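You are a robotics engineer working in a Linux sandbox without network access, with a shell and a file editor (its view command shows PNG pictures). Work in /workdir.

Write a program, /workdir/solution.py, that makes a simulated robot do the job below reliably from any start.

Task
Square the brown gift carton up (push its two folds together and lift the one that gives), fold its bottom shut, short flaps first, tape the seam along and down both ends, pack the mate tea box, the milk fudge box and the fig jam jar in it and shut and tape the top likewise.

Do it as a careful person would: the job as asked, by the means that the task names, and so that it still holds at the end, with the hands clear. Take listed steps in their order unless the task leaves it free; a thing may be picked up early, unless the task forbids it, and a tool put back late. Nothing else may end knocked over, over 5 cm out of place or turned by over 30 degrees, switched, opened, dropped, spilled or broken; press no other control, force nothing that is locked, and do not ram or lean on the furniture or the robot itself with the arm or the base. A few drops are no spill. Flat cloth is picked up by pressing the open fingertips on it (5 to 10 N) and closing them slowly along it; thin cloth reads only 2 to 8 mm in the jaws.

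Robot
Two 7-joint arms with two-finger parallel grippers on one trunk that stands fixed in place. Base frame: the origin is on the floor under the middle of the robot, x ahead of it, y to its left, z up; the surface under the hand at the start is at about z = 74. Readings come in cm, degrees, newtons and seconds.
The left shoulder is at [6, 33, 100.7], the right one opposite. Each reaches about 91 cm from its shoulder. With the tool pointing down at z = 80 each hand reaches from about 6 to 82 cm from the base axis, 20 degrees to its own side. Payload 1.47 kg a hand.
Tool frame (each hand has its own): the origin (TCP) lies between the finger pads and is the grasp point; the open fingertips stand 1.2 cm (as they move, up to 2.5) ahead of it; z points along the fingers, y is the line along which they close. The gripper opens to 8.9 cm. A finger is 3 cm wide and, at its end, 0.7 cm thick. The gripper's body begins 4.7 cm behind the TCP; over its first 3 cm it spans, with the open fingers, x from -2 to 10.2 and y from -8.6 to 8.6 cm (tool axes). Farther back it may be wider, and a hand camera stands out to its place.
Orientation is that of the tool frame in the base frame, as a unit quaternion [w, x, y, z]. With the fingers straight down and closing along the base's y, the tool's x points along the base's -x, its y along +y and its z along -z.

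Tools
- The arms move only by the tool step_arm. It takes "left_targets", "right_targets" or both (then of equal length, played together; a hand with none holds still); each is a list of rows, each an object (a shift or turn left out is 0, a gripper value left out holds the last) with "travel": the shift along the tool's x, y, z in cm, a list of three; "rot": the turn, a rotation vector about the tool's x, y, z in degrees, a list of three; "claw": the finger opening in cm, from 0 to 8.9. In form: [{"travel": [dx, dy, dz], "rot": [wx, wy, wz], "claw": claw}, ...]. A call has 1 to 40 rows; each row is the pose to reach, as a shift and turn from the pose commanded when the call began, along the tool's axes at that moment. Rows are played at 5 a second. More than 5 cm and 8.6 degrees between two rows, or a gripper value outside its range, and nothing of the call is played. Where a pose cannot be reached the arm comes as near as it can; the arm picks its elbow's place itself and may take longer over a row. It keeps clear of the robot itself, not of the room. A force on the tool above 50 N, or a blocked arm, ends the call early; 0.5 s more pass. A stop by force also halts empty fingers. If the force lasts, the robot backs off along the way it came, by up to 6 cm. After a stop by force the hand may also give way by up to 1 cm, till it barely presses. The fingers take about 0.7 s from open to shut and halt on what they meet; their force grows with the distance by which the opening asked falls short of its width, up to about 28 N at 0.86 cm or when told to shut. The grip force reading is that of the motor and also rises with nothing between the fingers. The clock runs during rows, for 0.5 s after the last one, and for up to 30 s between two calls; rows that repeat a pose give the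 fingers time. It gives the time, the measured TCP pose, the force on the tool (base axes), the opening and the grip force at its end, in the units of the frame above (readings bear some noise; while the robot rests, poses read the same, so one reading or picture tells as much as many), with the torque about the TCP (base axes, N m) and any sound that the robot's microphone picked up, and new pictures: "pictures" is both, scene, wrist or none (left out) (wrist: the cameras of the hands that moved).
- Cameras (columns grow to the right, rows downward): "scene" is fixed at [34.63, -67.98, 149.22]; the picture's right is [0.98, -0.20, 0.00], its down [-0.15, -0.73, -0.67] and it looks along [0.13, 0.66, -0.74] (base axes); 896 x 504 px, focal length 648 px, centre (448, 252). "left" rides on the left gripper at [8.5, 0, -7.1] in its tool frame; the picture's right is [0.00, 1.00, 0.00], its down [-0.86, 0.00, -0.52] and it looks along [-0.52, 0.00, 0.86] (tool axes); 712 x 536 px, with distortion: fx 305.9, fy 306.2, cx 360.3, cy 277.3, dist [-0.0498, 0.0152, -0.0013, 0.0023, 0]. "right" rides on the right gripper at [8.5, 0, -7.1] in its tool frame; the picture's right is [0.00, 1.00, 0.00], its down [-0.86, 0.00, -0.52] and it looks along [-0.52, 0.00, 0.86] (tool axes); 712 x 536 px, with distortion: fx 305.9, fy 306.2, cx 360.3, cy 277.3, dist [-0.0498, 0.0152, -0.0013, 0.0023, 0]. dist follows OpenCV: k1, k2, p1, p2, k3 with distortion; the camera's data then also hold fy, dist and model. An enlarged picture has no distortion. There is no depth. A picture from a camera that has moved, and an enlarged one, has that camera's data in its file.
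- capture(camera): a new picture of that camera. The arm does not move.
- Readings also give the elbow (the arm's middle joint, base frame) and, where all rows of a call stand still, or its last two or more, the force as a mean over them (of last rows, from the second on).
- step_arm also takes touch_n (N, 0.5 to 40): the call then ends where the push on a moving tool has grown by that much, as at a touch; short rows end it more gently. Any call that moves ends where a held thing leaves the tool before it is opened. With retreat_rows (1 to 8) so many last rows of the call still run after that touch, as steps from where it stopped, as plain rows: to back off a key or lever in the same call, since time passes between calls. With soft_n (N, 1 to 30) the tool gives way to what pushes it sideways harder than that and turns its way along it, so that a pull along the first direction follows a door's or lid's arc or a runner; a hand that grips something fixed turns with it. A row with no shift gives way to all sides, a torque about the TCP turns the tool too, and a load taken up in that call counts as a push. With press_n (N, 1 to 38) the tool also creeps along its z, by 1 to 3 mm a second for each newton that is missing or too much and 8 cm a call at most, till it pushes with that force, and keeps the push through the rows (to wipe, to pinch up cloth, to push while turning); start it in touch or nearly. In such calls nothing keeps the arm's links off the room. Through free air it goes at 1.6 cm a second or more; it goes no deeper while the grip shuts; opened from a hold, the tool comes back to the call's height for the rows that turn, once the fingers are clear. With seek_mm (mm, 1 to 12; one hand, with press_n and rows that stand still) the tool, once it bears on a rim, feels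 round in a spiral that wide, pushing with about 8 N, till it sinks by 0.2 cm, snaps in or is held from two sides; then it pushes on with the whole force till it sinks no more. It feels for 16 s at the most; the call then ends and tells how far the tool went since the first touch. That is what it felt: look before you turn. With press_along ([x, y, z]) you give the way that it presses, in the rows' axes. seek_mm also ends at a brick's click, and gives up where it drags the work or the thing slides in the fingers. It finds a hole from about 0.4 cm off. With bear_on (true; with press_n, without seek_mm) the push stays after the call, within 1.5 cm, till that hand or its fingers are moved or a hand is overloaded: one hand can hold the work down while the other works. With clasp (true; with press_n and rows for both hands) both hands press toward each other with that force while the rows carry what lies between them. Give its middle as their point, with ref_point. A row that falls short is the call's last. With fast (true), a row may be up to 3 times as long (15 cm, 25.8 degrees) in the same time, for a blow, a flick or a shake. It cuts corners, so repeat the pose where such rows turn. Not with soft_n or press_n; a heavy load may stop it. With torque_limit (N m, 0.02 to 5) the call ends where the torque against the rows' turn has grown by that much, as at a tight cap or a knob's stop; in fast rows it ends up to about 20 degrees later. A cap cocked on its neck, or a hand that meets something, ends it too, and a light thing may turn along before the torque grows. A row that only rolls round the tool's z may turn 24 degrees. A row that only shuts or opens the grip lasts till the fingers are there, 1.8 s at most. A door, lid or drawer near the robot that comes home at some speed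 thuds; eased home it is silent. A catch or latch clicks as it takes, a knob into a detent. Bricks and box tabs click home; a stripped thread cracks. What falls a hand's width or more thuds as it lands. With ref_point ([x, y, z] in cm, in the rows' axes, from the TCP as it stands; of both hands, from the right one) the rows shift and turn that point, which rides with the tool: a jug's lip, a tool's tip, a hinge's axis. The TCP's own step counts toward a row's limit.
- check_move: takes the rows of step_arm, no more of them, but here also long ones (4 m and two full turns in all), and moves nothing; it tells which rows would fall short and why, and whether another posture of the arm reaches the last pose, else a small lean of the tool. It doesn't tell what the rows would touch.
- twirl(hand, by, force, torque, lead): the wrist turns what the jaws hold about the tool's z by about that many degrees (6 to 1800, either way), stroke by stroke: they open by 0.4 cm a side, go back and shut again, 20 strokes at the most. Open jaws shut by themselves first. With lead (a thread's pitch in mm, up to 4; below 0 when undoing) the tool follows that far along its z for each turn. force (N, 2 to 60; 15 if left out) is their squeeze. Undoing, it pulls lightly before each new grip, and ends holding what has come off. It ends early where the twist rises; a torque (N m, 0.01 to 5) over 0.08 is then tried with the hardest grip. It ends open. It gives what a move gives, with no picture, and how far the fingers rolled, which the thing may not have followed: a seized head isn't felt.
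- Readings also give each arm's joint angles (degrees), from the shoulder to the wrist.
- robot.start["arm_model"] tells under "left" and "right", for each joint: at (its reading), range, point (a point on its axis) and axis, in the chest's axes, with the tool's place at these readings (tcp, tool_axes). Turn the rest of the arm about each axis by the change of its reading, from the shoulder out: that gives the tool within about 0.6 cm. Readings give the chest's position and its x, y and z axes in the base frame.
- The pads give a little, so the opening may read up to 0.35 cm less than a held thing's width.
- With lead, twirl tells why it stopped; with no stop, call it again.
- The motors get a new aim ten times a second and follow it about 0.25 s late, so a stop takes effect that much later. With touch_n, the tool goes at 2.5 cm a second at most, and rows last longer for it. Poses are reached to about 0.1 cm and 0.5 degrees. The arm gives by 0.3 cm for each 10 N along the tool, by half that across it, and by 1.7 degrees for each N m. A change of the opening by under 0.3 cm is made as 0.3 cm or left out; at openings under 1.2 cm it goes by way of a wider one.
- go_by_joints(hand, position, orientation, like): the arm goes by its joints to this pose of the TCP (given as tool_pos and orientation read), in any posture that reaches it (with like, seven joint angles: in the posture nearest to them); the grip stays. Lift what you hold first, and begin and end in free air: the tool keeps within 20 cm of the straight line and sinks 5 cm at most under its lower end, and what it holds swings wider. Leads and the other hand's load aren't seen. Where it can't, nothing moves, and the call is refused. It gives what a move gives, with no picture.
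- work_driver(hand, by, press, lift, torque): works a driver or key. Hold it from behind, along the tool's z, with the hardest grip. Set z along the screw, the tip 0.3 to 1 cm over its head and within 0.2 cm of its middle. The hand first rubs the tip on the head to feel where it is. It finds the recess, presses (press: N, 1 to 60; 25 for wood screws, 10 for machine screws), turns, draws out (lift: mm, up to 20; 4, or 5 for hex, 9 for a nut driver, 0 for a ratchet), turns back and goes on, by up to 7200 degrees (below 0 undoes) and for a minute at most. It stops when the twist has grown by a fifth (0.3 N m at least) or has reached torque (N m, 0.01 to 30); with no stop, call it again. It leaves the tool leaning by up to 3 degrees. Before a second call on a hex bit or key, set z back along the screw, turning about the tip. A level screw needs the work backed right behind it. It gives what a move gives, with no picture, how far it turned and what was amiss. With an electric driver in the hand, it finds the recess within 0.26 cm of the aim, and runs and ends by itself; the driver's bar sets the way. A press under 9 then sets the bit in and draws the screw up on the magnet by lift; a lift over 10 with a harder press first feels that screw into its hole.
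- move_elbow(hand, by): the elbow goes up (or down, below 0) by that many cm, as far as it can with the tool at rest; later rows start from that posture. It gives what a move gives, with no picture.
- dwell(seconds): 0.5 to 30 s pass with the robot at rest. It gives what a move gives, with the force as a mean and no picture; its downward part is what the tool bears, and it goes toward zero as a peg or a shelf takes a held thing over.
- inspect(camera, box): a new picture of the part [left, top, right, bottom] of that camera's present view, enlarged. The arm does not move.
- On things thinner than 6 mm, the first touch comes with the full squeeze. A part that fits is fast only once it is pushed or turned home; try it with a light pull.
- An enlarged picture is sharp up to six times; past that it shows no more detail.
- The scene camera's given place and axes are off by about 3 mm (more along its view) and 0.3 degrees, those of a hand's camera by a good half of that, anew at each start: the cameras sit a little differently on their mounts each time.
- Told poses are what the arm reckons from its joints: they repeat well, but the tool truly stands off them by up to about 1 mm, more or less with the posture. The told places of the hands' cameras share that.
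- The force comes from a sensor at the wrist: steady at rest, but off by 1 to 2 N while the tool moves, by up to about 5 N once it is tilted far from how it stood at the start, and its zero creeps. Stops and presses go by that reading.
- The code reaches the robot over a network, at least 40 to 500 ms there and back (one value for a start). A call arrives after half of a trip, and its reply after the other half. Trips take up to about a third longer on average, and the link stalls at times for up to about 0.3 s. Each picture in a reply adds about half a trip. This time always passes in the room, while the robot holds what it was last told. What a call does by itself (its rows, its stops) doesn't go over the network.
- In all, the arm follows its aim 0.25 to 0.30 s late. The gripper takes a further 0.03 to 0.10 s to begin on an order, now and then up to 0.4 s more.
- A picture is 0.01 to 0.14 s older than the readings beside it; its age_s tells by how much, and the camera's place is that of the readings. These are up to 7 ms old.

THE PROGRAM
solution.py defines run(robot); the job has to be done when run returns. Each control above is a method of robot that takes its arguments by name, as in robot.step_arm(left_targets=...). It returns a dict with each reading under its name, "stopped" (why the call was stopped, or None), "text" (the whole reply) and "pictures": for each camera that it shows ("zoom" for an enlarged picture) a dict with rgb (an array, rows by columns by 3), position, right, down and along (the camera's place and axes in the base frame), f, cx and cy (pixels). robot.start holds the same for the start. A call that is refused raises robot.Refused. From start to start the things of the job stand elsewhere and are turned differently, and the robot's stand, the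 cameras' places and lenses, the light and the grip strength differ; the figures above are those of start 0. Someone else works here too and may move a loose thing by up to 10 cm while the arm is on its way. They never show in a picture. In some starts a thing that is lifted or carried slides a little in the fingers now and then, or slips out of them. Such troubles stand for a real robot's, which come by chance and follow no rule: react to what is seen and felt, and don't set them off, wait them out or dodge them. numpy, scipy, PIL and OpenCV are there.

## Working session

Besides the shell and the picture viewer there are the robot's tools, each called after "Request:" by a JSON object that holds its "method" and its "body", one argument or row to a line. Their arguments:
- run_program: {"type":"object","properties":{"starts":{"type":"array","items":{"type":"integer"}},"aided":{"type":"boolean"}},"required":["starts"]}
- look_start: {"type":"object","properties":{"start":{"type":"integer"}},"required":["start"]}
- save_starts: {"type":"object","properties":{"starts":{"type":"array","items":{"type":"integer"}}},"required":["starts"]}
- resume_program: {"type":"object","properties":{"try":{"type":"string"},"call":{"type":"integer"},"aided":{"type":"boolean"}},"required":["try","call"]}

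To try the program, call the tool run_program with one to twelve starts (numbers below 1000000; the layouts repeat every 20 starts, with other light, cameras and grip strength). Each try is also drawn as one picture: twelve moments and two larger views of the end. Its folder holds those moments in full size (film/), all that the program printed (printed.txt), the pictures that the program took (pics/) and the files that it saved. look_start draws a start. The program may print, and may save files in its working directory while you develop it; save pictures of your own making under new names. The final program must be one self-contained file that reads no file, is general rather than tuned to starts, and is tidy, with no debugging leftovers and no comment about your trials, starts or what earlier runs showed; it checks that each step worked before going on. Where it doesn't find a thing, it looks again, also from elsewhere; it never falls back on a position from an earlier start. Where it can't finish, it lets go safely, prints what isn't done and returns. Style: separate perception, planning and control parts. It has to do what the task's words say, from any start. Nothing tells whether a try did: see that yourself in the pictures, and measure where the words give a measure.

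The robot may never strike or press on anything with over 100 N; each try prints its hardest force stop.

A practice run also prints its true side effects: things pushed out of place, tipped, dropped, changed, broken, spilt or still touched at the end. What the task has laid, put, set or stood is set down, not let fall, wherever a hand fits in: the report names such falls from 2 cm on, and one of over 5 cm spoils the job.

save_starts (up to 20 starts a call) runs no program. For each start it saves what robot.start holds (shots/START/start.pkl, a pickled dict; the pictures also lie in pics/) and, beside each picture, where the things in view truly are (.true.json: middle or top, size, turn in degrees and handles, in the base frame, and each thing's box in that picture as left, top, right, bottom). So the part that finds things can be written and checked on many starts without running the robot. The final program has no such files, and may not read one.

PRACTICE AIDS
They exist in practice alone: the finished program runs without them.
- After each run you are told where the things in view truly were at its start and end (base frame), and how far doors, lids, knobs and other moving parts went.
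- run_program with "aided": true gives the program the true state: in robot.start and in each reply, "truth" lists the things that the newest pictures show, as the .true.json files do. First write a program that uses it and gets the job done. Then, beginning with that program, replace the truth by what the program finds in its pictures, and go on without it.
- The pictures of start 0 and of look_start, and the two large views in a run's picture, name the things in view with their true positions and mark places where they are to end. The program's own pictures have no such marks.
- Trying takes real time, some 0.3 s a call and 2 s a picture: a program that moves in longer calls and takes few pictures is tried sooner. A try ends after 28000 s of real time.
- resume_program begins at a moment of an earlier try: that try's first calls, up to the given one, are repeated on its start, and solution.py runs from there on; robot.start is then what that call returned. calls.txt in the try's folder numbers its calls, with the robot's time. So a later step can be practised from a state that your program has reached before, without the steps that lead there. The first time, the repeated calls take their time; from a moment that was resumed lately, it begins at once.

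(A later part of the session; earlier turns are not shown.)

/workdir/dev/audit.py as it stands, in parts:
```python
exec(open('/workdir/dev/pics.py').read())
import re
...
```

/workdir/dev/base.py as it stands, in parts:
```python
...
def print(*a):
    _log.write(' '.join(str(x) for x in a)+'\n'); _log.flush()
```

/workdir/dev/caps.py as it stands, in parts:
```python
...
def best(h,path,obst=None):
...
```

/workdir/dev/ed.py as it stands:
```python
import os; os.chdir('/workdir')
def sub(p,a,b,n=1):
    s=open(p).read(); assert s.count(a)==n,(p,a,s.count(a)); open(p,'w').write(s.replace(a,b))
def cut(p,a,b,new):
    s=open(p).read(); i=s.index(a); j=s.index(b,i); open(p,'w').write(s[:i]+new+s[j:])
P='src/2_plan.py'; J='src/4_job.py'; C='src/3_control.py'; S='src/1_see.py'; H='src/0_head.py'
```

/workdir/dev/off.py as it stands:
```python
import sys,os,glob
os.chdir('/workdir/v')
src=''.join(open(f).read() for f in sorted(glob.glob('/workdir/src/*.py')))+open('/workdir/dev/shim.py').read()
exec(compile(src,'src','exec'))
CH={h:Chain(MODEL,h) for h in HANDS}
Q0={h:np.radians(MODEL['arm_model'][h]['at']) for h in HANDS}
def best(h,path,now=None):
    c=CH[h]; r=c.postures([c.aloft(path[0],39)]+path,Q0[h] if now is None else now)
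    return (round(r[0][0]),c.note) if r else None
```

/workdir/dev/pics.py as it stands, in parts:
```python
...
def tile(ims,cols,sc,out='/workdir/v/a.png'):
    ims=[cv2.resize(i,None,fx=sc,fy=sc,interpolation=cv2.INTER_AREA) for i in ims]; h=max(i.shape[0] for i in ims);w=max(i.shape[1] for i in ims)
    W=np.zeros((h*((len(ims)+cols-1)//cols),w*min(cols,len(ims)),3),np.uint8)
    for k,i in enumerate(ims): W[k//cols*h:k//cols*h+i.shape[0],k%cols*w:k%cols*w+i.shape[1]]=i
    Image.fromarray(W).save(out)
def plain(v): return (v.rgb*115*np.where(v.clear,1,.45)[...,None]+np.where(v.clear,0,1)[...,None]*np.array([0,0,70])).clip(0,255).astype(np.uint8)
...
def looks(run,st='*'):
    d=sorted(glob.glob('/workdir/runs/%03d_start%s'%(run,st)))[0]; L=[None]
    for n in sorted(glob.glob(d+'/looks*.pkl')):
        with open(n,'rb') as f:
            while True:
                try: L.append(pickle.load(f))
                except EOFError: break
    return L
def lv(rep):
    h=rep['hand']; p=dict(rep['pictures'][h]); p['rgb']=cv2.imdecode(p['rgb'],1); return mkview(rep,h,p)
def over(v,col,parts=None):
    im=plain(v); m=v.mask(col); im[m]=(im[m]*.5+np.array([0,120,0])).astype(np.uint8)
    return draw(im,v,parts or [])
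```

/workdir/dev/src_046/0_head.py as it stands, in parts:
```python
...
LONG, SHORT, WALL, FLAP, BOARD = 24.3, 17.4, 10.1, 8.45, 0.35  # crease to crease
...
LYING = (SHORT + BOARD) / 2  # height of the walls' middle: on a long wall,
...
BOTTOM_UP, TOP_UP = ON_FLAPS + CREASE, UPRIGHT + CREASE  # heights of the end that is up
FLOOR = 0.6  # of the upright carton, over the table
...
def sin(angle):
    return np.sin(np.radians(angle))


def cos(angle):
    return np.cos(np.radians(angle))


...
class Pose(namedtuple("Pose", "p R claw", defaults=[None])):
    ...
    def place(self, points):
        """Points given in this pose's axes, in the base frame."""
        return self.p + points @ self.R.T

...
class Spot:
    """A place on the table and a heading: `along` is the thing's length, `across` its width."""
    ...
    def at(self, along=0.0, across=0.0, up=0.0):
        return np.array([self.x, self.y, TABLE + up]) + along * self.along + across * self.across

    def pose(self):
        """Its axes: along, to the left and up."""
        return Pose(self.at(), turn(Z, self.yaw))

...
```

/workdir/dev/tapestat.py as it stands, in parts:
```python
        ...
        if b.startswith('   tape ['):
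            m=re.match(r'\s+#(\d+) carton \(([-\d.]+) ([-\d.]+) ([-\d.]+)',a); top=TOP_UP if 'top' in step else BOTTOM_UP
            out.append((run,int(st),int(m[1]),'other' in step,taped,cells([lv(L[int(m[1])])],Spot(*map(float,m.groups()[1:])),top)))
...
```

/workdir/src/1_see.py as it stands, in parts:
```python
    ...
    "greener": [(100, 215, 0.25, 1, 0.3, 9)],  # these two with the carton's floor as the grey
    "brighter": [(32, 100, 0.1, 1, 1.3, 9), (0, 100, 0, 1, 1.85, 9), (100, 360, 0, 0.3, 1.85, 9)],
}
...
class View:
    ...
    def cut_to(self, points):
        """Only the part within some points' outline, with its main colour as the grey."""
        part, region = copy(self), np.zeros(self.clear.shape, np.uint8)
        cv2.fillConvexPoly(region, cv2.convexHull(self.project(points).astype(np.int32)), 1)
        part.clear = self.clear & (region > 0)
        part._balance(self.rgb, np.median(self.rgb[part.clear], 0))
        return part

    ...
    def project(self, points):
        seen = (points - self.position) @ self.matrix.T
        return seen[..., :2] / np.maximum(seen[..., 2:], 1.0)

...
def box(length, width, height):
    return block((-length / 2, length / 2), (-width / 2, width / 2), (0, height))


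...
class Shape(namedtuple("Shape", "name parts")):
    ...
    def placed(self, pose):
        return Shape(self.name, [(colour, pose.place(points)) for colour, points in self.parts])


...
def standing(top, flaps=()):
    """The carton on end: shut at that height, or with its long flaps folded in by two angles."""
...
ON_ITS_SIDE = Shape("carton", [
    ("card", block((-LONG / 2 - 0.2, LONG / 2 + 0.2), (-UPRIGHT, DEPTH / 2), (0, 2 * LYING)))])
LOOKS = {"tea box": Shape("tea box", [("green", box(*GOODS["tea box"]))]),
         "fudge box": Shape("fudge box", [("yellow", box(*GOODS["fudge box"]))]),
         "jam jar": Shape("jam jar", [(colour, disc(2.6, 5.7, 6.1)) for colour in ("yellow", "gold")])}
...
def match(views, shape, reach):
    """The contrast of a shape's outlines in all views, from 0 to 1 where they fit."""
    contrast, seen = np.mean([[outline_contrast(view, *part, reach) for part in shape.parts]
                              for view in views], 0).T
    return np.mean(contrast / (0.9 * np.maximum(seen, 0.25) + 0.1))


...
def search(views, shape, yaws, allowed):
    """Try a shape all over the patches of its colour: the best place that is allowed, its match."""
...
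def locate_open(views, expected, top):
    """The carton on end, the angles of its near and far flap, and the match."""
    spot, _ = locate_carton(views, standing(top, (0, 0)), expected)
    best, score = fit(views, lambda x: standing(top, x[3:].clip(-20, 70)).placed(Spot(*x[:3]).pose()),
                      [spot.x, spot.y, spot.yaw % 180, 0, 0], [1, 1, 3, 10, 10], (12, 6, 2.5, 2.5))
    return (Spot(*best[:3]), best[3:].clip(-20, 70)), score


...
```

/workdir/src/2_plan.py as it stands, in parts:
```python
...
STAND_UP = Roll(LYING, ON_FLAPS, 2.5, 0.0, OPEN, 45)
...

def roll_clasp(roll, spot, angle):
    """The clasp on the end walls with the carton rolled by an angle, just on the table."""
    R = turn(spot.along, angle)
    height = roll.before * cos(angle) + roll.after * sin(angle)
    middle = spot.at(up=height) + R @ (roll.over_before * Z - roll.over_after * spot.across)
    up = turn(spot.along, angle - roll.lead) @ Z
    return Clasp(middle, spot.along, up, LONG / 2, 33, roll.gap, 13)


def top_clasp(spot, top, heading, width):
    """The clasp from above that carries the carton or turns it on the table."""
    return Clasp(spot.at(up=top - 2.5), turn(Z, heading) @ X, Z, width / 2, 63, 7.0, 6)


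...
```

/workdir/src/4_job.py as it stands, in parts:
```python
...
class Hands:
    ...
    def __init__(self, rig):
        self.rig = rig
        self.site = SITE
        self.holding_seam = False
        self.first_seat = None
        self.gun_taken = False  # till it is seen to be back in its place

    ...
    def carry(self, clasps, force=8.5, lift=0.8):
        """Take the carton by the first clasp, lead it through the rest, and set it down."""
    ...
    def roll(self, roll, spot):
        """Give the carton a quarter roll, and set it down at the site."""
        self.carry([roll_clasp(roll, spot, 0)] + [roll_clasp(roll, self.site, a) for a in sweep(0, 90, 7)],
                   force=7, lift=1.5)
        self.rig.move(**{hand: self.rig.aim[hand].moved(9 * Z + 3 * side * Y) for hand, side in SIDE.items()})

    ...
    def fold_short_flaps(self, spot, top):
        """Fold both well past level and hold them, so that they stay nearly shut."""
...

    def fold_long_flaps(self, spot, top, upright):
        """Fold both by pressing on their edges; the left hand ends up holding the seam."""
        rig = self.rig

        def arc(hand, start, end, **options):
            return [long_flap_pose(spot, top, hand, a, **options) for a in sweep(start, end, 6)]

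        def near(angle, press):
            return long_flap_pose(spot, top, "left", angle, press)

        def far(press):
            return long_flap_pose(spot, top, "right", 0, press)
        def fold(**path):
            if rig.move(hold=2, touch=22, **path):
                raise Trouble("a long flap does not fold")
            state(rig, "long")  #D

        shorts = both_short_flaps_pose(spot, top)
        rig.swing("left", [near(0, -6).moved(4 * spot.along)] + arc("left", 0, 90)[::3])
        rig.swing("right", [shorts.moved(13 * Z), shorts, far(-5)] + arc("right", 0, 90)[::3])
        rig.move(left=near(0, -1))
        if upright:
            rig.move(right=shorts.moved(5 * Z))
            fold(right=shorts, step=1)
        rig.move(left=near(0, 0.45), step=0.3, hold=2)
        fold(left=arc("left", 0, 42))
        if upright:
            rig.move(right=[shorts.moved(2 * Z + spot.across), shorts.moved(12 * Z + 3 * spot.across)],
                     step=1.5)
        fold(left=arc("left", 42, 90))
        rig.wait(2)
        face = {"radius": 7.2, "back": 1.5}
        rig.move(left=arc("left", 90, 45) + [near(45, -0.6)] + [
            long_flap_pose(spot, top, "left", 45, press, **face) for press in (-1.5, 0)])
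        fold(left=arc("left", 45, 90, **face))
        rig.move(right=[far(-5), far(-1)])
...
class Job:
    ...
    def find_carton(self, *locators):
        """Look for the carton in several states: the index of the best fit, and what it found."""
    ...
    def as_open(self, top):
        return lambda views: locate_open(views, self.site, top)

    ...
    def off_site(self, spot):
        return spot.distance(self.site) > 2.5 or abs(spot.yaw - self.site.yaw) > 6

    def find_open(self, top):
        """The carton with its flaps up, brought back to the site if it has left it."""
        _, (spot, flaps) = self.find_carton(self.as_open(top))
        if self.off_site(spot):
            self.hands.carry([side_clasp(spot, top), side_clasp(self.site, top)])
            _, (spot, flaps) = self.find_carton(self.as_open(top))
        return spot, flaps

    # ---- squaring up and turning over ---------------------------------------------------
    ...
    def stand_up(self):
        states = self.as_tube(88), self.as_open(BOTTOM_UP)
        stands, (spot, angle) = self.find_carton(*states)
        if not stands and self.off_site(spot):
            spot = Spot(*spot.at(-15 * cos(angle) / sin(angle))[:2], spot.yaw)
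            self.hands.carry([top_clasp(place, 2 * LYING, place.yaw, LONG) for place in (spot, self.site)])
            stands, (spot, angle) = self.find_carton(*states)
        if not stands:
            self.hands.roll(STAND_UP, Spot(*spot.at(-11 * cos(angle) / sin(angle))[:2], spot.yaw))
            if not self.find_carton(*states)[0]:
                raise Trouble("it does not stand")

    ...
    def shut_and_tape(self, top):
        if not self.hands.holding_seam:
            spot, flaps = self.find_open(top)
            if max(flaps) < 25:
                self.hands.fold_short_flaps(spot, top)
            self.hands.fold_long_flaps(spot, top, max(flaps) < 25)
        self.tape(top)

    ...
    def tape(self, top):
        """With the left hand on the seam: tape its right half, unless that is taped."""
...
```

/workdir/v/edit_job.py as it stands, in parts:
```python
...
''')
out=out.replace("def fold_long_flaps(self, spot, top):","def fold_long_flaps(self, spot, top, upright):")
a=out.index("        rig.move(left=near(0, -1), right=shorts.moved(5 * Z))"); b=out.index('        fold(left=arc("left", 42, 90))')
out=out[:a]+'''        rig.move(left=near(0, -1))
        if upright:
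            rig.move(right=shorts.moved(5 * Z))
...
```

```bash
cd /workdir && for d in runs/047_*; do echo $d; cut -c1-150 $d/log.txt | grep -v "set down\|site"; done
```

```text
runs/047_start0
== square the carton up t0 call 0
   #2 carton (47.61 -6.63 70.2) 3.0 [0.87] err 
   #4 close carton (47.70 -6.38 71.0)  [0.67] err -0.20 -0.18 1.0 RW2 BW178 LW2
   down [0.0, 0.0]
   squeezed -1.19 22.1
   shear 30 [ 4.8 15.3  3.3] [ -5.  -12.7   4.8]
   shear 124 [ 0.8 -0.1 -0.1] [-0.1 -0.2  0.5]
   shear 130 [ 0.6  0.  -0.1] [-0.4  0.3  1.1]
   shear 65 [ 0.6  0.  -0.2] [0.  0.  0.1]
   #6 carton (43.83 -17.93 70.2) 89.0 [0.72 0.35] err -0.17 -0.13 0.2 RW88 BW92 LW88
== stand it bottom up t96 call 49
   #8 carton (43.83 -17.91 70.2) 89.0 [0.72 0.38] err -0.17 -0.11 0.2 RW88 BW92 LW88
   squeezed -0.54 10.5
   #10 carton (46.01 -14.78 90.1) 86.0 [0.71 0.47] err -0.19 -0.08 0.1 RW88 BW92 LW88
   squeezed -0.38 8.7
   #12 carton (45.72 -15.26 89.3) [21. -1.] [0.5  0.71] err -0.38 -0.16 -0.7 
runs/047_start19
== square the carton up t0 call 0
   #2 carton (37.84 -7.44 117.9) 4.0 [0.86] err 0.14 -0.44 -0.1 LW2
   #4 close carton (37.80 -7.30 119.3)  [0.63] err 0.10 -0.30 1.3 RW2 BW178 LW2
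   down [0.0, 0.0]
   squeezed -1.18 22.2
   shear 30 [-8.1 15.7 13.1] [  5.6 -11.6   4.6]
   shear 124 [-0.1  0.2  0.4] [-0.2  1.2  4. ]
   shear 130 [-0.2  0.1  0.7] [ 0.5 -0.6  0.2]
   shear 65 [-0.5  0.1  0.7] [0.1 0.  0.3]
   #6 carton (43.54 -17.97 118.2) 86.0 [0.74 0.29] err 0.14 -0.27 0.2 RW86 BW94 LW86
== stand it bottom up t84 call 49
   #8 carton (43.55 -17.97 118.3) 86.0 [0.75 0.43] err 0.15 -0.27 0.3 RW86 BW94 LW86
   squeezed -0.40 9.5
   #10 carton (46.34 -13.84 89.5) 83.0 [0.74 0.46] err 0.14 -0.44 0.5 RW84 BW96 LW84
   squeezed -0.30 8.1
   #12 carton (46.19 -15.02 89.7) [0. 1.] [0.45 0.72] err 0.09 -0.12 -0.3 
runs/047_start6
== square the carton up t0 call 0
   #2 carton (57.49 -9.99 83.2) 4.0 [0.86] err -0.41 -0.19 0.2 
   #4 close carton (57.92 -9.92 84.1)  [0.67] err 0.02 -0.12 1.1 RW2 BW178 LW2
   down [0.0, 0.0]
   squeezed -1.65 23.6
   shear 30 [ 2.9 17.9  4.6] [ -1.5 -14.3   5.1]
   shear 124 [-0.6 -0.5 -0.3] [ 0.4 -0.1  1. ]
   shear 130 [-0.5 -0.3 -0.5] [-0.2  0.   0.8]
   shear 65 [-0.2 -0.2 -0.5] [0.2 0.2 0.3]
   #6 carton (56.42 -21.31 82.2) 87.0 [0.74 0.29] err -0.18 -0.11 0.2 RW87 BW93 LW87
== stand it bottom up t121 call 51
   #8 carton (56.43 -21.31 82.1) 87.0 [0.74 0.46] err -0.17 -0.11 0.1 RW87 BW93 LW87
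   squeezed -0.62 8.7
   #10 carton (48.14 -17.36 90.0) 86.0 [0.78 0.45] err -0.16 -0.06 -0.0 RW86 BW94 LW86
   squeezed -0.33 8.3
   #12 carton (47.74 -18.31 88.6) [ 2. -1.] [0.39 0.78] err -0.36 -0.11 -1.4 
runs/047_start7
== square the carton up t0 call 0
   #2 carton (56.67 -12.87 93.8) 4.0 [0.83] err -0.33 -0.27 -0.2 
   #4 close carton (57.11 -12.77 94.6)  [0.66] err 0.11 -0.17 0.6 RW2 BW178 LW2
   down [0.0, 0.0]
   squeezed -1.65 23.4
   shear 30 [-1.2 19.2  6.6] [  1.2 -14.1   5.9]
   shear 124 [ 0.3 -0.1  0.1] [-0.7  1.3  3.1]
   shear 130 [0.4 0.1 0.2] [-0.1  0.   0.8]
   shear 65 [0.2 0.  0.3] [0.  0.2 0. ]
   #6 carton (57.55 -24.23 93.9) 86.0 [0.72 0.33] err -0.15 -0.23 -0.1 RW87 BW93 LW87
== stand it bottom up t97 call 51
   #8 carton (57.52 -24.23 94.0) 86.0 [0.73 0.46] err -0.18 -0.23 -0.0 RW87 BW93 LW87
   squeezed -0.48 10.3
   #10 carton (48.03 -13.87 90.3) 85.0 [0.76 0.45] err -0.27 -0.07 0.3 RW85 BW95 LW85
   squeezed -0.29 8.5
   #12 carton (47.61 -15.30 87.9) [ 1. -0.] [0.37 0.72] err -0.29 -0.30 -2.1 
```

```bash
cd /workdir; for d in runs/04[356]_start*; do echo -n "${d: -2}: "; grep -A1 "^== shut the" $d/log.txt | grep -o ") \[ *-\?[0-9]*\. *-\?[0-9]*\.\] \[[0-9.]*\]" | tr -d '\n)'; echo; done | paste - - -
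```

```text
20:  [ 2. -2.] [0.73] [ 3. -1.] [0.81]	21:  [13. -1.] [0.76]	24:  [ 8. -2.] [0.75] [ 3. -0.] [0.75]
29:  [ 1. -2.] [0.82] [ 3. -1.] [0.77]	32:  [ 2. -2.] [0.77] [ 1. -1.] [0.72]	33:  [ 2. -2.] [0.78] [ 1. -1.] [0.68]
34:  [ 2. -2.] [0.72] [ 3. -3.] [0.8]	35:  [13. -1.] [0.74] [3. 1.] [0.82]	36:  [ 8. -2.] [0.79] [ 5. -1.] [0.75]
37:  [17. -2.] [0.75] [ 4. -1.] [0.79]	38:  [ 3. -1.] [0.77] [ 9. -0.] [0.69]	39:  [ 1. -2.] [0.79] [ 2. -0.] [0.75]
40:  [ 2. -2.] [0.74] [ 4. -1.] [0.82]	41:  [ 3. -2.] [0.79] [ 4. -1.] [0.8]	42:  [ 8. -1.] [0.78] [5. 1.] [0.8]
43:  [ 2. -3.] [0.77] [ 3. -1.] [0.74]	44:  [ 8. -1.] [0.77] [ 4. -0.] [0.78]	45:  [ 8. -1.] [0.76] [3. 1.] [0.79]
46:  [ 2. -1.] [0.75] [ 4. -0.] [0.79]	47:  [1. 0.] [0.71]	48:  [16. -1.] [0.74] [ 4. -0.] [0.8]
49:  [ 2. -3.] [0.81] [ 3. -1.] [0.77]	50:  [23.  0.] [0.72] [0. 1.] [0.67]	51:  [20. -1.] [0.74] [4. 0.] [0.8]
52:  [5. 0.] [0.73] [5. 0.] [0.72]	53:  [ 3. -2.] [0.79] [ 4. -0.] [0.71]	54:  [13. -2.] [0.71] [ 4. -1.] [0.8]
55:  [ 1. -2.] [0.76] [ 2. -1.] [0.81]	56:  [ 2. -2.] [0.79] [3. 0.] [0.76]	57:  [ 2. -2.] [0.72] [ 3. -0.] [0.78]
58:  [ 7. -1.] [0.78] [2. 1.] [0.73]	59:  [ 4. -1.] [0.8] [ 3. -0.] [0.75]	60:  [19. -1.] [0.72] [3. 1.] [0.81]
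63:  [ 2. -2.] [0.8] [ 5. -1.] [0.75]	66:  [20. -1.] [0.73] [10. -1.] [0.78]	67:  [ 2. -1.] [0.77] [ 3. -0.] [0.8]
```

```bash
cd /workdir && python3 - <<'EOF'
exec(open('/workdir/dev/ed.py').read())
sub(S,'''    """The carton on end, the angles of its near and far flap, and the match."""''','''    """The carton on end, however its long flaps lean, and the match."""''')
sub(S,'''    return (Spot(*best[:3]), best[3:].clip(-20, 70)), score''','''    return Spot(*best[:3]), score''')
sub(P,'''def roll_clasp(''','''def tube_middle(spot, angle, up):
    """The place midway between the lying carton's leaning end walls, at a height."""
    return Spot(*spot.at(-up * cos(angle) / sin(angle))[:2], spot.yaw)


def roll_clasp(''')
sub(J,'''        self.holding_seam = False
        self.first_seat''','''        self.covered_end = None  # the height of the end whose short flaps a long flap has come over
        self.holding_seam = False
        self.first_seat''')
sub(J,'''    def fold_long_flaps(self, spot, top, upright):
        """Fold both by pressing on their edges; the left hand ends up holding the seam."""
        rig = self.rig
''','''    def fold_long_flaps(self, spot, top):
        """Fold both by pressing on their edges; the left hand ends up holding the seam."""
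        rig, upright = self.rig, self.covered_end != top
''')
sub(J,'''        fold(left=arc("left", 0, 42))
''','''        fold(left=arc("left", 0, 42))
        self.covered_end = top
''')
sub(J,'_, (spot, flaps) = self.find_carton(self.as_open(top))','_, spot = self.find_carton(self.as_open(top))',2)
sub(J,'        return spot, flaps\n','        return spot\n')
cut(J,'            spot, flaps = self.find_open(top)','        self.tape(top)','''            spot = self.find_open(top)
            if self.hands.covered_end != top:
                self.hands.fold_short_flaps(spot, top)
            self.hands.fold_long_flaps(spot, top)
''')
cut(J,'        stands, (spot, angle) = self.find_carton(*states)\n        if not stands and','            if not self.find_carton(*states)[0]:','''        stands, found = self.find_carton(*states)
        if not stands and self.off_site(found[0]):
            places = tube_middle(*found, 15), self.site
            self.hands.carry([top_clasp(place, 2 * LYING, place.yaw, LONG) for place in places])
            stands, found = self.find_carton(*states)
        if not stands:
            self.hands.roll(STAND_UP, tube_middle(*found, 11))
''')
EOF
python3 mkfinal.py; cat > dev/margins.py <<'EOF'
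import glob,re,sys,numpy as np,collections
np.set_printoptions(precision=2,suppress=True,linewidth=170)
R=collections.defaultdict(list)
for d in sorted(glob.glob('/workdir/runs/%s_start*'%sys.argv[1])):
    step='';k=0
    for a in open(d+'/log.txt'):
        if a.startswith('=='): step=re.sub(r' t\d+ call.*','',a[3:]).strip()[:22]; k=0
        m=re.match(r'\s+#\d+ ([a-z 0-9-]+?) (\(.*?\)|None) +(\S.*?)?\s*\[([-\d. ]+)\] err',a)
        if m:
            sc=np.array(list(map(float,m[4].split()))); name=m[1]
            if name=='carton':
                key=(step,len(sc),int(sc.argmax())); R[key].append((sc.max(),sc.max()-np.sort(sc)[-2] if len(sc)>1 else 1,d[-2:]))
                if m[3] and step.startswith('square') and float(m[3])>30: R['angle'].append((float(m[3]),-float(m[3]),d[-2:]))
            elif name.startswith('inside'): R[(name,'in' if sc[0]>0.58 else 'out')].append((sc[0],-sc[0],d[-2:]))
            else: R[name].append((sc[0],-sc[0],d[-2:]))
        m=re.match(r'\s+squeezed (\S+) (\S+)',a)
        if m: R['sq '+step].append((float(m[1]),-float(m[2]),d[-2:]))
        m=re.match(r'\s+put (-?[\d.]+)$',a)
        if m: R['put '+step].append((float(m[1]),-float(m[1]),d[-2:]))
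        m=re.match(r'\s+pushes \[(.*?)\] (\S+)',a)
        if m:
            p=list(map(float,m[1].split(',')))
            if len(p)>6: R['push'].append((min(p[1:4]+p[5:]),-max(p),d[-2:]))
        m=re.match(r'\s+shear 30 \[(.*?)\] \[(.*?)\]',a)
        if m:
            f=np.linalg.norm((np.array(m[1].split(),float)-np.array(m[2].split(),float))[:2])/2; R['shear30 '+('hi' if f>22 else 'lo')].append((f,-f,d[-2:]))
for k,v in R.items():
    a=sorted(v)[:3]; b=sorted(v,key=lambda x:x[1])[:3]
    print(k,len(v),'|',*['%.2f(%s)'%(x[0],x[2]) for x in a],'|',*['%.2f(%s)'%(x[1],x[2]) for x in b])
EOF
python3 dev/margins.py '04[56]'
```

```text
unused ['_', '__init__']
undefined []
1770 lines; longest 110 over 110: 0
('square the carton up', 1, 0) 24 | 0.70(52) 0.82(50) 0.83(53) | 1.00(40) 1.00(41) 1.00(42)
close carton 29 | 0.60(52) 0.61(40) 0.61(57) | -0.69(59) -0.68(48) -0.68(50)
sq square the carton up 26 | -2.16(46) -1.81(67) -1.69(66) | -28.60(46) -26.90(59) -25.90(67)
shear30 lo 24 | 14.10(45) 14.20(52) 14.63(43) | -17.51(55) -17.51(59) -17.06(66)
('square the carton up', 2, 0) 26 | 0.42(40) 0.65(52) 0.69(45) | 0.00(41) 0.00(59) 0.04(40)
angle 29 | 63.00(40) 64.00(40) 64.00(40) | -89.00(60) -88.00(48) -88.00(51)
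('square the carton up', 2, 1) 1 | 0.45(40) | 0.04(40)
('square the carton up', 3, 2) 1 | 0.42(40) | 0.04(40)
('square the carton up', 3, 0) 5 | 0.84(59) 0.84(40) 0.84(67) | 0.00(46) 0.00(59) 0.02(46)
('stand it bottom up', 2, 0) 48 | 0.65(52) 0.67(52) 0.69(50) | 0.23(50) 0.24(42) 0.24(56)
sq stand it bottom up 48 | -0.57(66) -0.56(45) -0.54(46) | -10.60(42) -10.20(56) -9.90(45)
('stand it bottom up', 2, 1) 24 | 0.71(47) 0.72(54) 0.72(60) | 0.22(54) 0.22(60) 0.23(57)
('shut the bottom and ta', 1, 0) 73 | 0.71(47) 0.71(50) 0.71(50) | 1.00(40) 1.00(40) 1.00(40)
tape gun flat 210 | 0.53(66) 0.79(45) 0.82(45) | -0.89(52) -0.88(40) -0.88(40)
close tape gun 103 | 0.85(48) 0.85(48) 0.85(48) | -0.87(40) -0.87(40) -0.87(40)
push 94 | 5.00(66) 5.30(42) 5.30(48) | -11.90(60) -10.80(40) -10.50(42)
('turn it round and tape', 1, 0) 289 | 0.66(50) 0.68(50) 0.68(52) | 1.00(40) 1.00(40) 1.00(40)
sq turn it round and tape 141 | -0.61(53) -0.61(66) -0.60(56) | -11.10(47) -11.00(63) -10.80(42)
('lay it on its side', 2, 0) 24 | 0.68(50) 0.71(53) 0.72(52) | 0.08(47) 0.09(50) 0.09(66)
sq lay it on its side 24 | -0.42(49) -0.42(43) -0.41(63) | -9.00(66) -8.90(54) -8.70(57)
('lay it on its side', 2, 1) 24 | 0.60(52) 0.67(66) 0.71(47) | 0.09(42) 0.10(45) 0.10(52)
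('set it upright', 2, 0) 24 | 0.60(52) 0.67(66) 0.71(47) | 0.09(45) 0.09(52) 0.10(42)
sq set it upright 24 | -0.44(43) -0.43(52) -0.43(45) | -9.50(56) -9.20(51) -9.00(50)
('set it upright', 2, 1) 24 | 0.65(50) 0.70(52) 0.70(53) | 0.06(47) 0.07(50) 0.08(52)
carton above 147 | 0.60(45) 0.60(45) 0.60(45) | -0.83(55) -0.83(55) -0.83(55)
('inside tea box', 'out') 24 | 0.00(40) 0.00(41) 0.00(42) | -0.00(40) -0.00(41) -0.00(42)
('inside fudge box', 'out') 78 | 0.00(40) 0.00(40) 0.00(41) | -0.44(59) -0.37(40) -0.36(56)
('inside jam jar', 'out') 124 | 0.00(40) 0.00(40) 0.00(40) | -0.51(40) -0.51(59) -0.50(53)
tea box tea box 31 | 0.55(59) 0.56(50) 0.73(43) | -0.87(48) -0.87(50) -0.87(52)
close tea box 24 | 0.70(66) 0.75(42) 0.75(43) | -0.86(52) -0.85(54) -0.82(41)
put pack the tea box 24 | 0.64(41) 0.70(48) 0.72(52) | -1.83(66) -1.56(50) -0.89(57)
('inside tea box', 'in') 123 | 0.63(59) 0.68(52) 0.69(43) | -0.87(42) -0.87(42) -0.87(42)
fudge box fudge box 37 | 0.70(66) 0.71(53) 0.71(67) | -0.87(40) -0.87(41) -0.87(50)
close fudge box 30 | 0.71(47) 0.71(47) 0.72(47) | -0.89(44) -0.89(50) -0.89(55)
put pack the fudge box 23 | 0.67(48) 0.72(43) 0.72(56) | -1.42(66) -1.34(49) -1.01(44)
('inside fudge box', 'in') 69 | 0.71(52) 0.72(52) 0.73(52) | -0.87(63) -0.87(67) -0.87(67)
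jam jar jam jar 24 | 0.58(49) 0.78(56) 0.79(49) | -0.90(42) -0.90(44) -0.90(45)
close jam jar 23 | 0.56(43) 0.58(42) 0.58(52) | -0.89(46) -0.87(44) -0.87(45)
put pack the jam jar 23 | 0.28(41) 0.33(43) 0.33(66) | -0.99(59) -0.75(56) -0.61(45)
('inside jam jar', 'in') 23 | 0.66(60) 0.69(44) 0.70(66) | -0.89(48) -0.89(57) -0.89(59)
('shut the top and tape ', 1, 0) 71 | 0.67(50) 0.71(53) 0.72(52) | 1.00(40) 1.00(40) 1.00(40)
tape gun upside down 5 | 0.68(57) 0.69(63) 0.77(57) | -0.78(63) -0.77(57) -0.77(57)
tape gun on its roll at 51 2 | 0.73(63) 0.75(57) | -0.75(57) -0.73(63)
shear30 hi 2 | 25.38(67) 26.46(59) | -26.46(59) -25.38(67)
tape gun on its roller 1 | 0.50(63) | -0.50(63)
tape gun on its roll at -21 2 | 0.53(66) 0.73(66) | -0.73(66) -0.53(66)
```

```bash
cd /workdir && grep -A4 "== lay it" runs/046_start52/log.txt | cut -c1-100; grep -A4 "== set it" runs/045_start47/log.txt | cut -c1-100; cat > dev/t.py <<'EOF'
exec(open('/workdir/dev/pics.py').read())
import re
ims=[]
for run,st,key,k,shape in ((46,52,'== lay it',1,ON_ITS_SIDE),(45,50,'== set it',1,standing(TOP_UP,(0,0)))):
    t=open('/workdir/runs/%03d_start%d/log.txt'%(run,st)).read(); t=t[t.index(key):]
    m=list(re.finditer(r'#(\d+) carton \(([-\d.]+) ([-\d.]+) ([-\d.]+)',t))[k]; L=looks(run,st); n=int(m[1]); sp=Spot(*map(float,m.groups()[1:]))
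    for j in (n-1,n):
        v=lv(L[j]); sh=shape.placed(sp.pose()); c=v.project(sh.parts[0][1]).mean(0).astype(int); a=(slice(max(0,c[1]-130),max(0,c[1]-130)+260),slice(c[0]-150,c[0]+150))
        ims+=[plain(v)[a],over(v,'card',sh)[a]]
tile(ims,4,1.2)
EOF
python3 dev/t.py
```

```text
== lay it on its side t737 call 387
   #44 carton (47.51 -20.44 91.0)  [0.72 0.62] err 
   squeezed -0.40 7.5
   set down [array([0.22, 0.56, 0.5 ]), array([ 0.12, -0.66,  0.44])] [-1.9 -1.2 -1.5] [ 0.9 -0.6  0
   #46 carton (47.58 -20.70 91.0)  [0.5 0.6] err 
== set it upright t721 call 425
   #48 carton (48.23 -15.59 90.4)  [0.71 0.61] err 
   squeezed -0.16 7.9
   set down [array([0.25, 0.47, 0.19]), array([-0.04, -0.47,  0.36])] [0.5 1.  1.5] [-0.5 -1.6 -0.1]
   #50 carton (47.89 -15.01 88.3)  [0.69 0.75] err 
```

View /workdir/v/a.png

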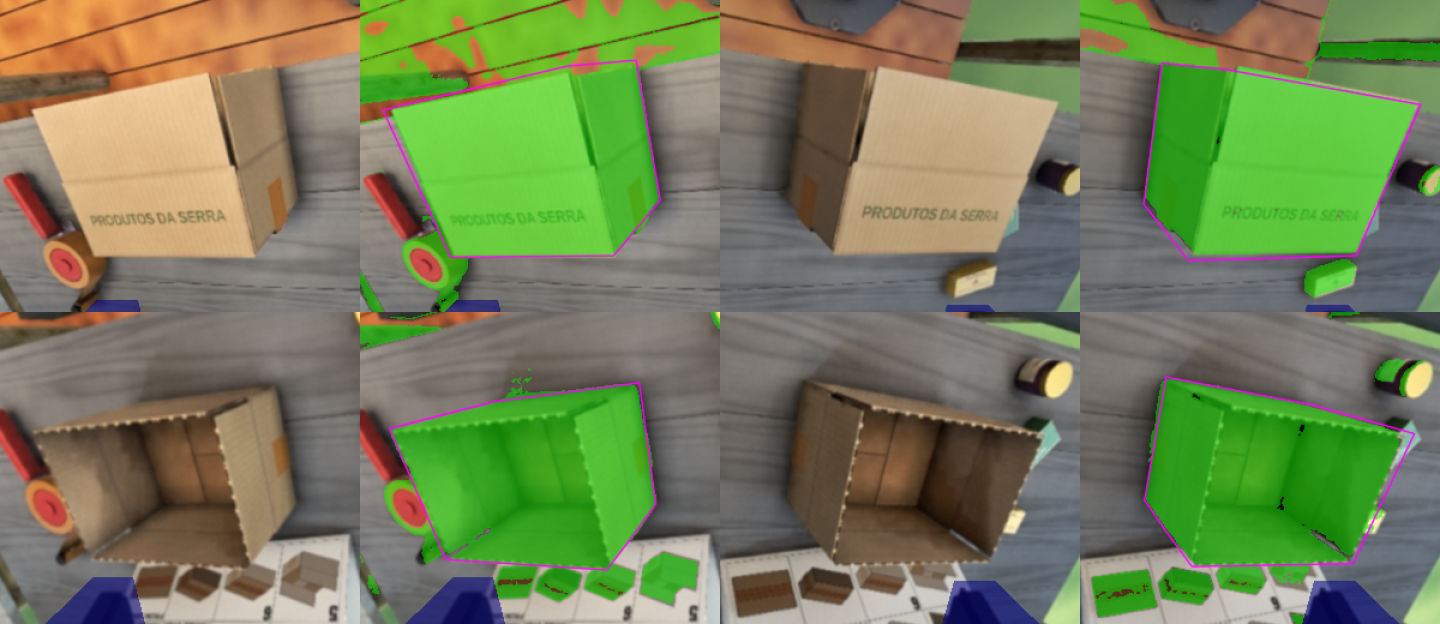

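```bash
cd /workdir && cat > dev/t.py <<'EOF'
exec(open('/workdir/dev/pics.py').read())
import re
C=[]
for d in sorted(glob.glob('/workdir/runs/04[356]_start*')):
    run,st=int(d.split('/')[-1][:3]),d.split('start')[1]; t=open(d+'/log.txt').read(); seen=set()
    for m in re.finditer(r'#(\d+) inside ([a-z ]+) \(([-\d.]+) ([-\d.]+) ([-\d.]+)\)\s+\[([\d.]+)',t):
        sc=float(m[6])
        if 0.49<sc<0.7 and (m[2],sc>0.58) not in seen:
            seen.add((m[2],sc>0.58)); c=re.search(r'#%s carton above \(([-\d.]+) ([-\d.]+) ([-\d.]+)'%m[1],t)
            C.append((abs(sc-0.58),sc,run,st,int(m[1]),m[2],Spot(*map(float,m.groups()[2:5])),Spot(*map(float,c.groups()))))
ims=[]
for _,sc,run,st,n,name,sp,c in sorted(C,key=lambda c:c[0])[:8]:
    v=lv(looks(run,st)[n]); inner=v.cut_to(c.pose().place(box(LONG-0.6,SHORT-0.6,6))); col='greener' if 'tea' in name else 'brighter'
    p=v.project(c.at(up=3)).astype(int); a=(slice(p[1]-85,p[1]+85),slice(p[0]-95,p[0]+95))
    ims+=[(v.rgb*140).clip(0,255).astype(np.uint8)[a],over(inner,col,[sp.pose().place(LOOKS[name].parts[0][1]+FLOOR*Z)])[a]]; print(run,st,n,name,sc)
tile(ims,8,1)
EOF
python3 dev/t.py
```

```text
43 36 53 jam jar 0.55
43 35 54 jam jar 0.53
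43 33 65 jam jar 0.63
46 59 69 tea box 0.63
45 40 63 jam jar 0.51
46 59 55 jam jar 0.51
46 53 50 jam jar 0.5
43 35 59 fudge box 0.66
```

View /workdir/v/a.png

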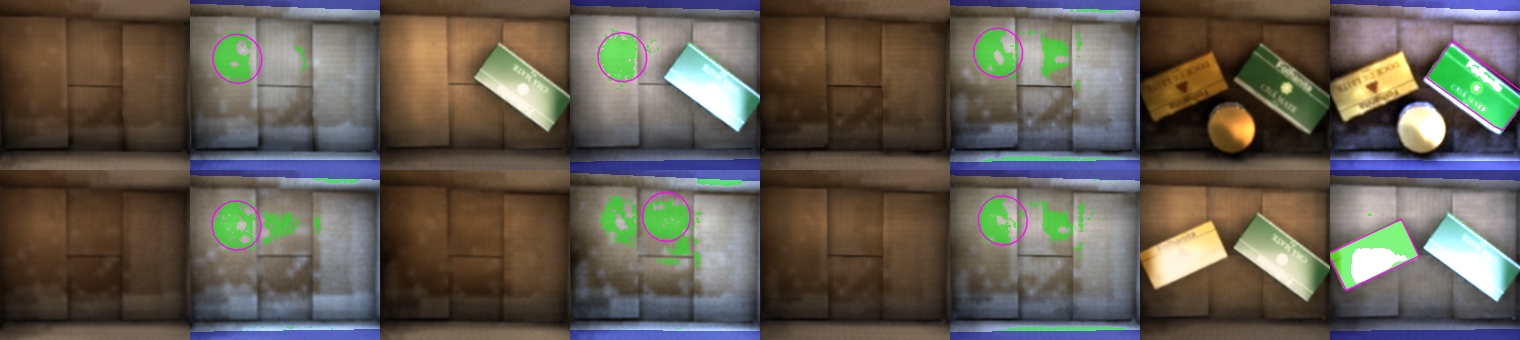

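```bash
cd /workdir && for n in "jam jar" "fudge box"; do echo "$n before:" $(for d in runs/04[356]_start*; do grep -A5 "== pack the $n" $d/log.txt | grep -m1 "inside $n" | grep -o "\[[0-9.]*\]"; done | sort -r | head -8); done; for n in "tea box" "fudge box" "jam jar"; do echo "$n after:" $(for d in runs/04[356]_start*; do sed -n "/== pack the $n/,\$p" $d/log.txt | grep -A5 -m1 "^   put [0-9]" | grep -m1 "inside $n" | grep -o "\[[0-9.]*\]"; done | sort | head -8); done
```

```text
jam jar before: [0] [0] [0] [0] [0] [0] [0] [0]
fudge box before: [0] [0] [0] [0] [0] [0] [0] [0]
tea box after: [0.74] [0.79] [0.81] [0.82] [0.82] [0.83] [0.84] [0.84]
fudge box after: [0.72] [0.72] [0.75] [0.76] [0.79] [0.82] [0.83] [0.83]
jam jar after: [0.66] [0.69] [0.71] [0.72] [0.74] [0.75] [0.77] [0.77]
```

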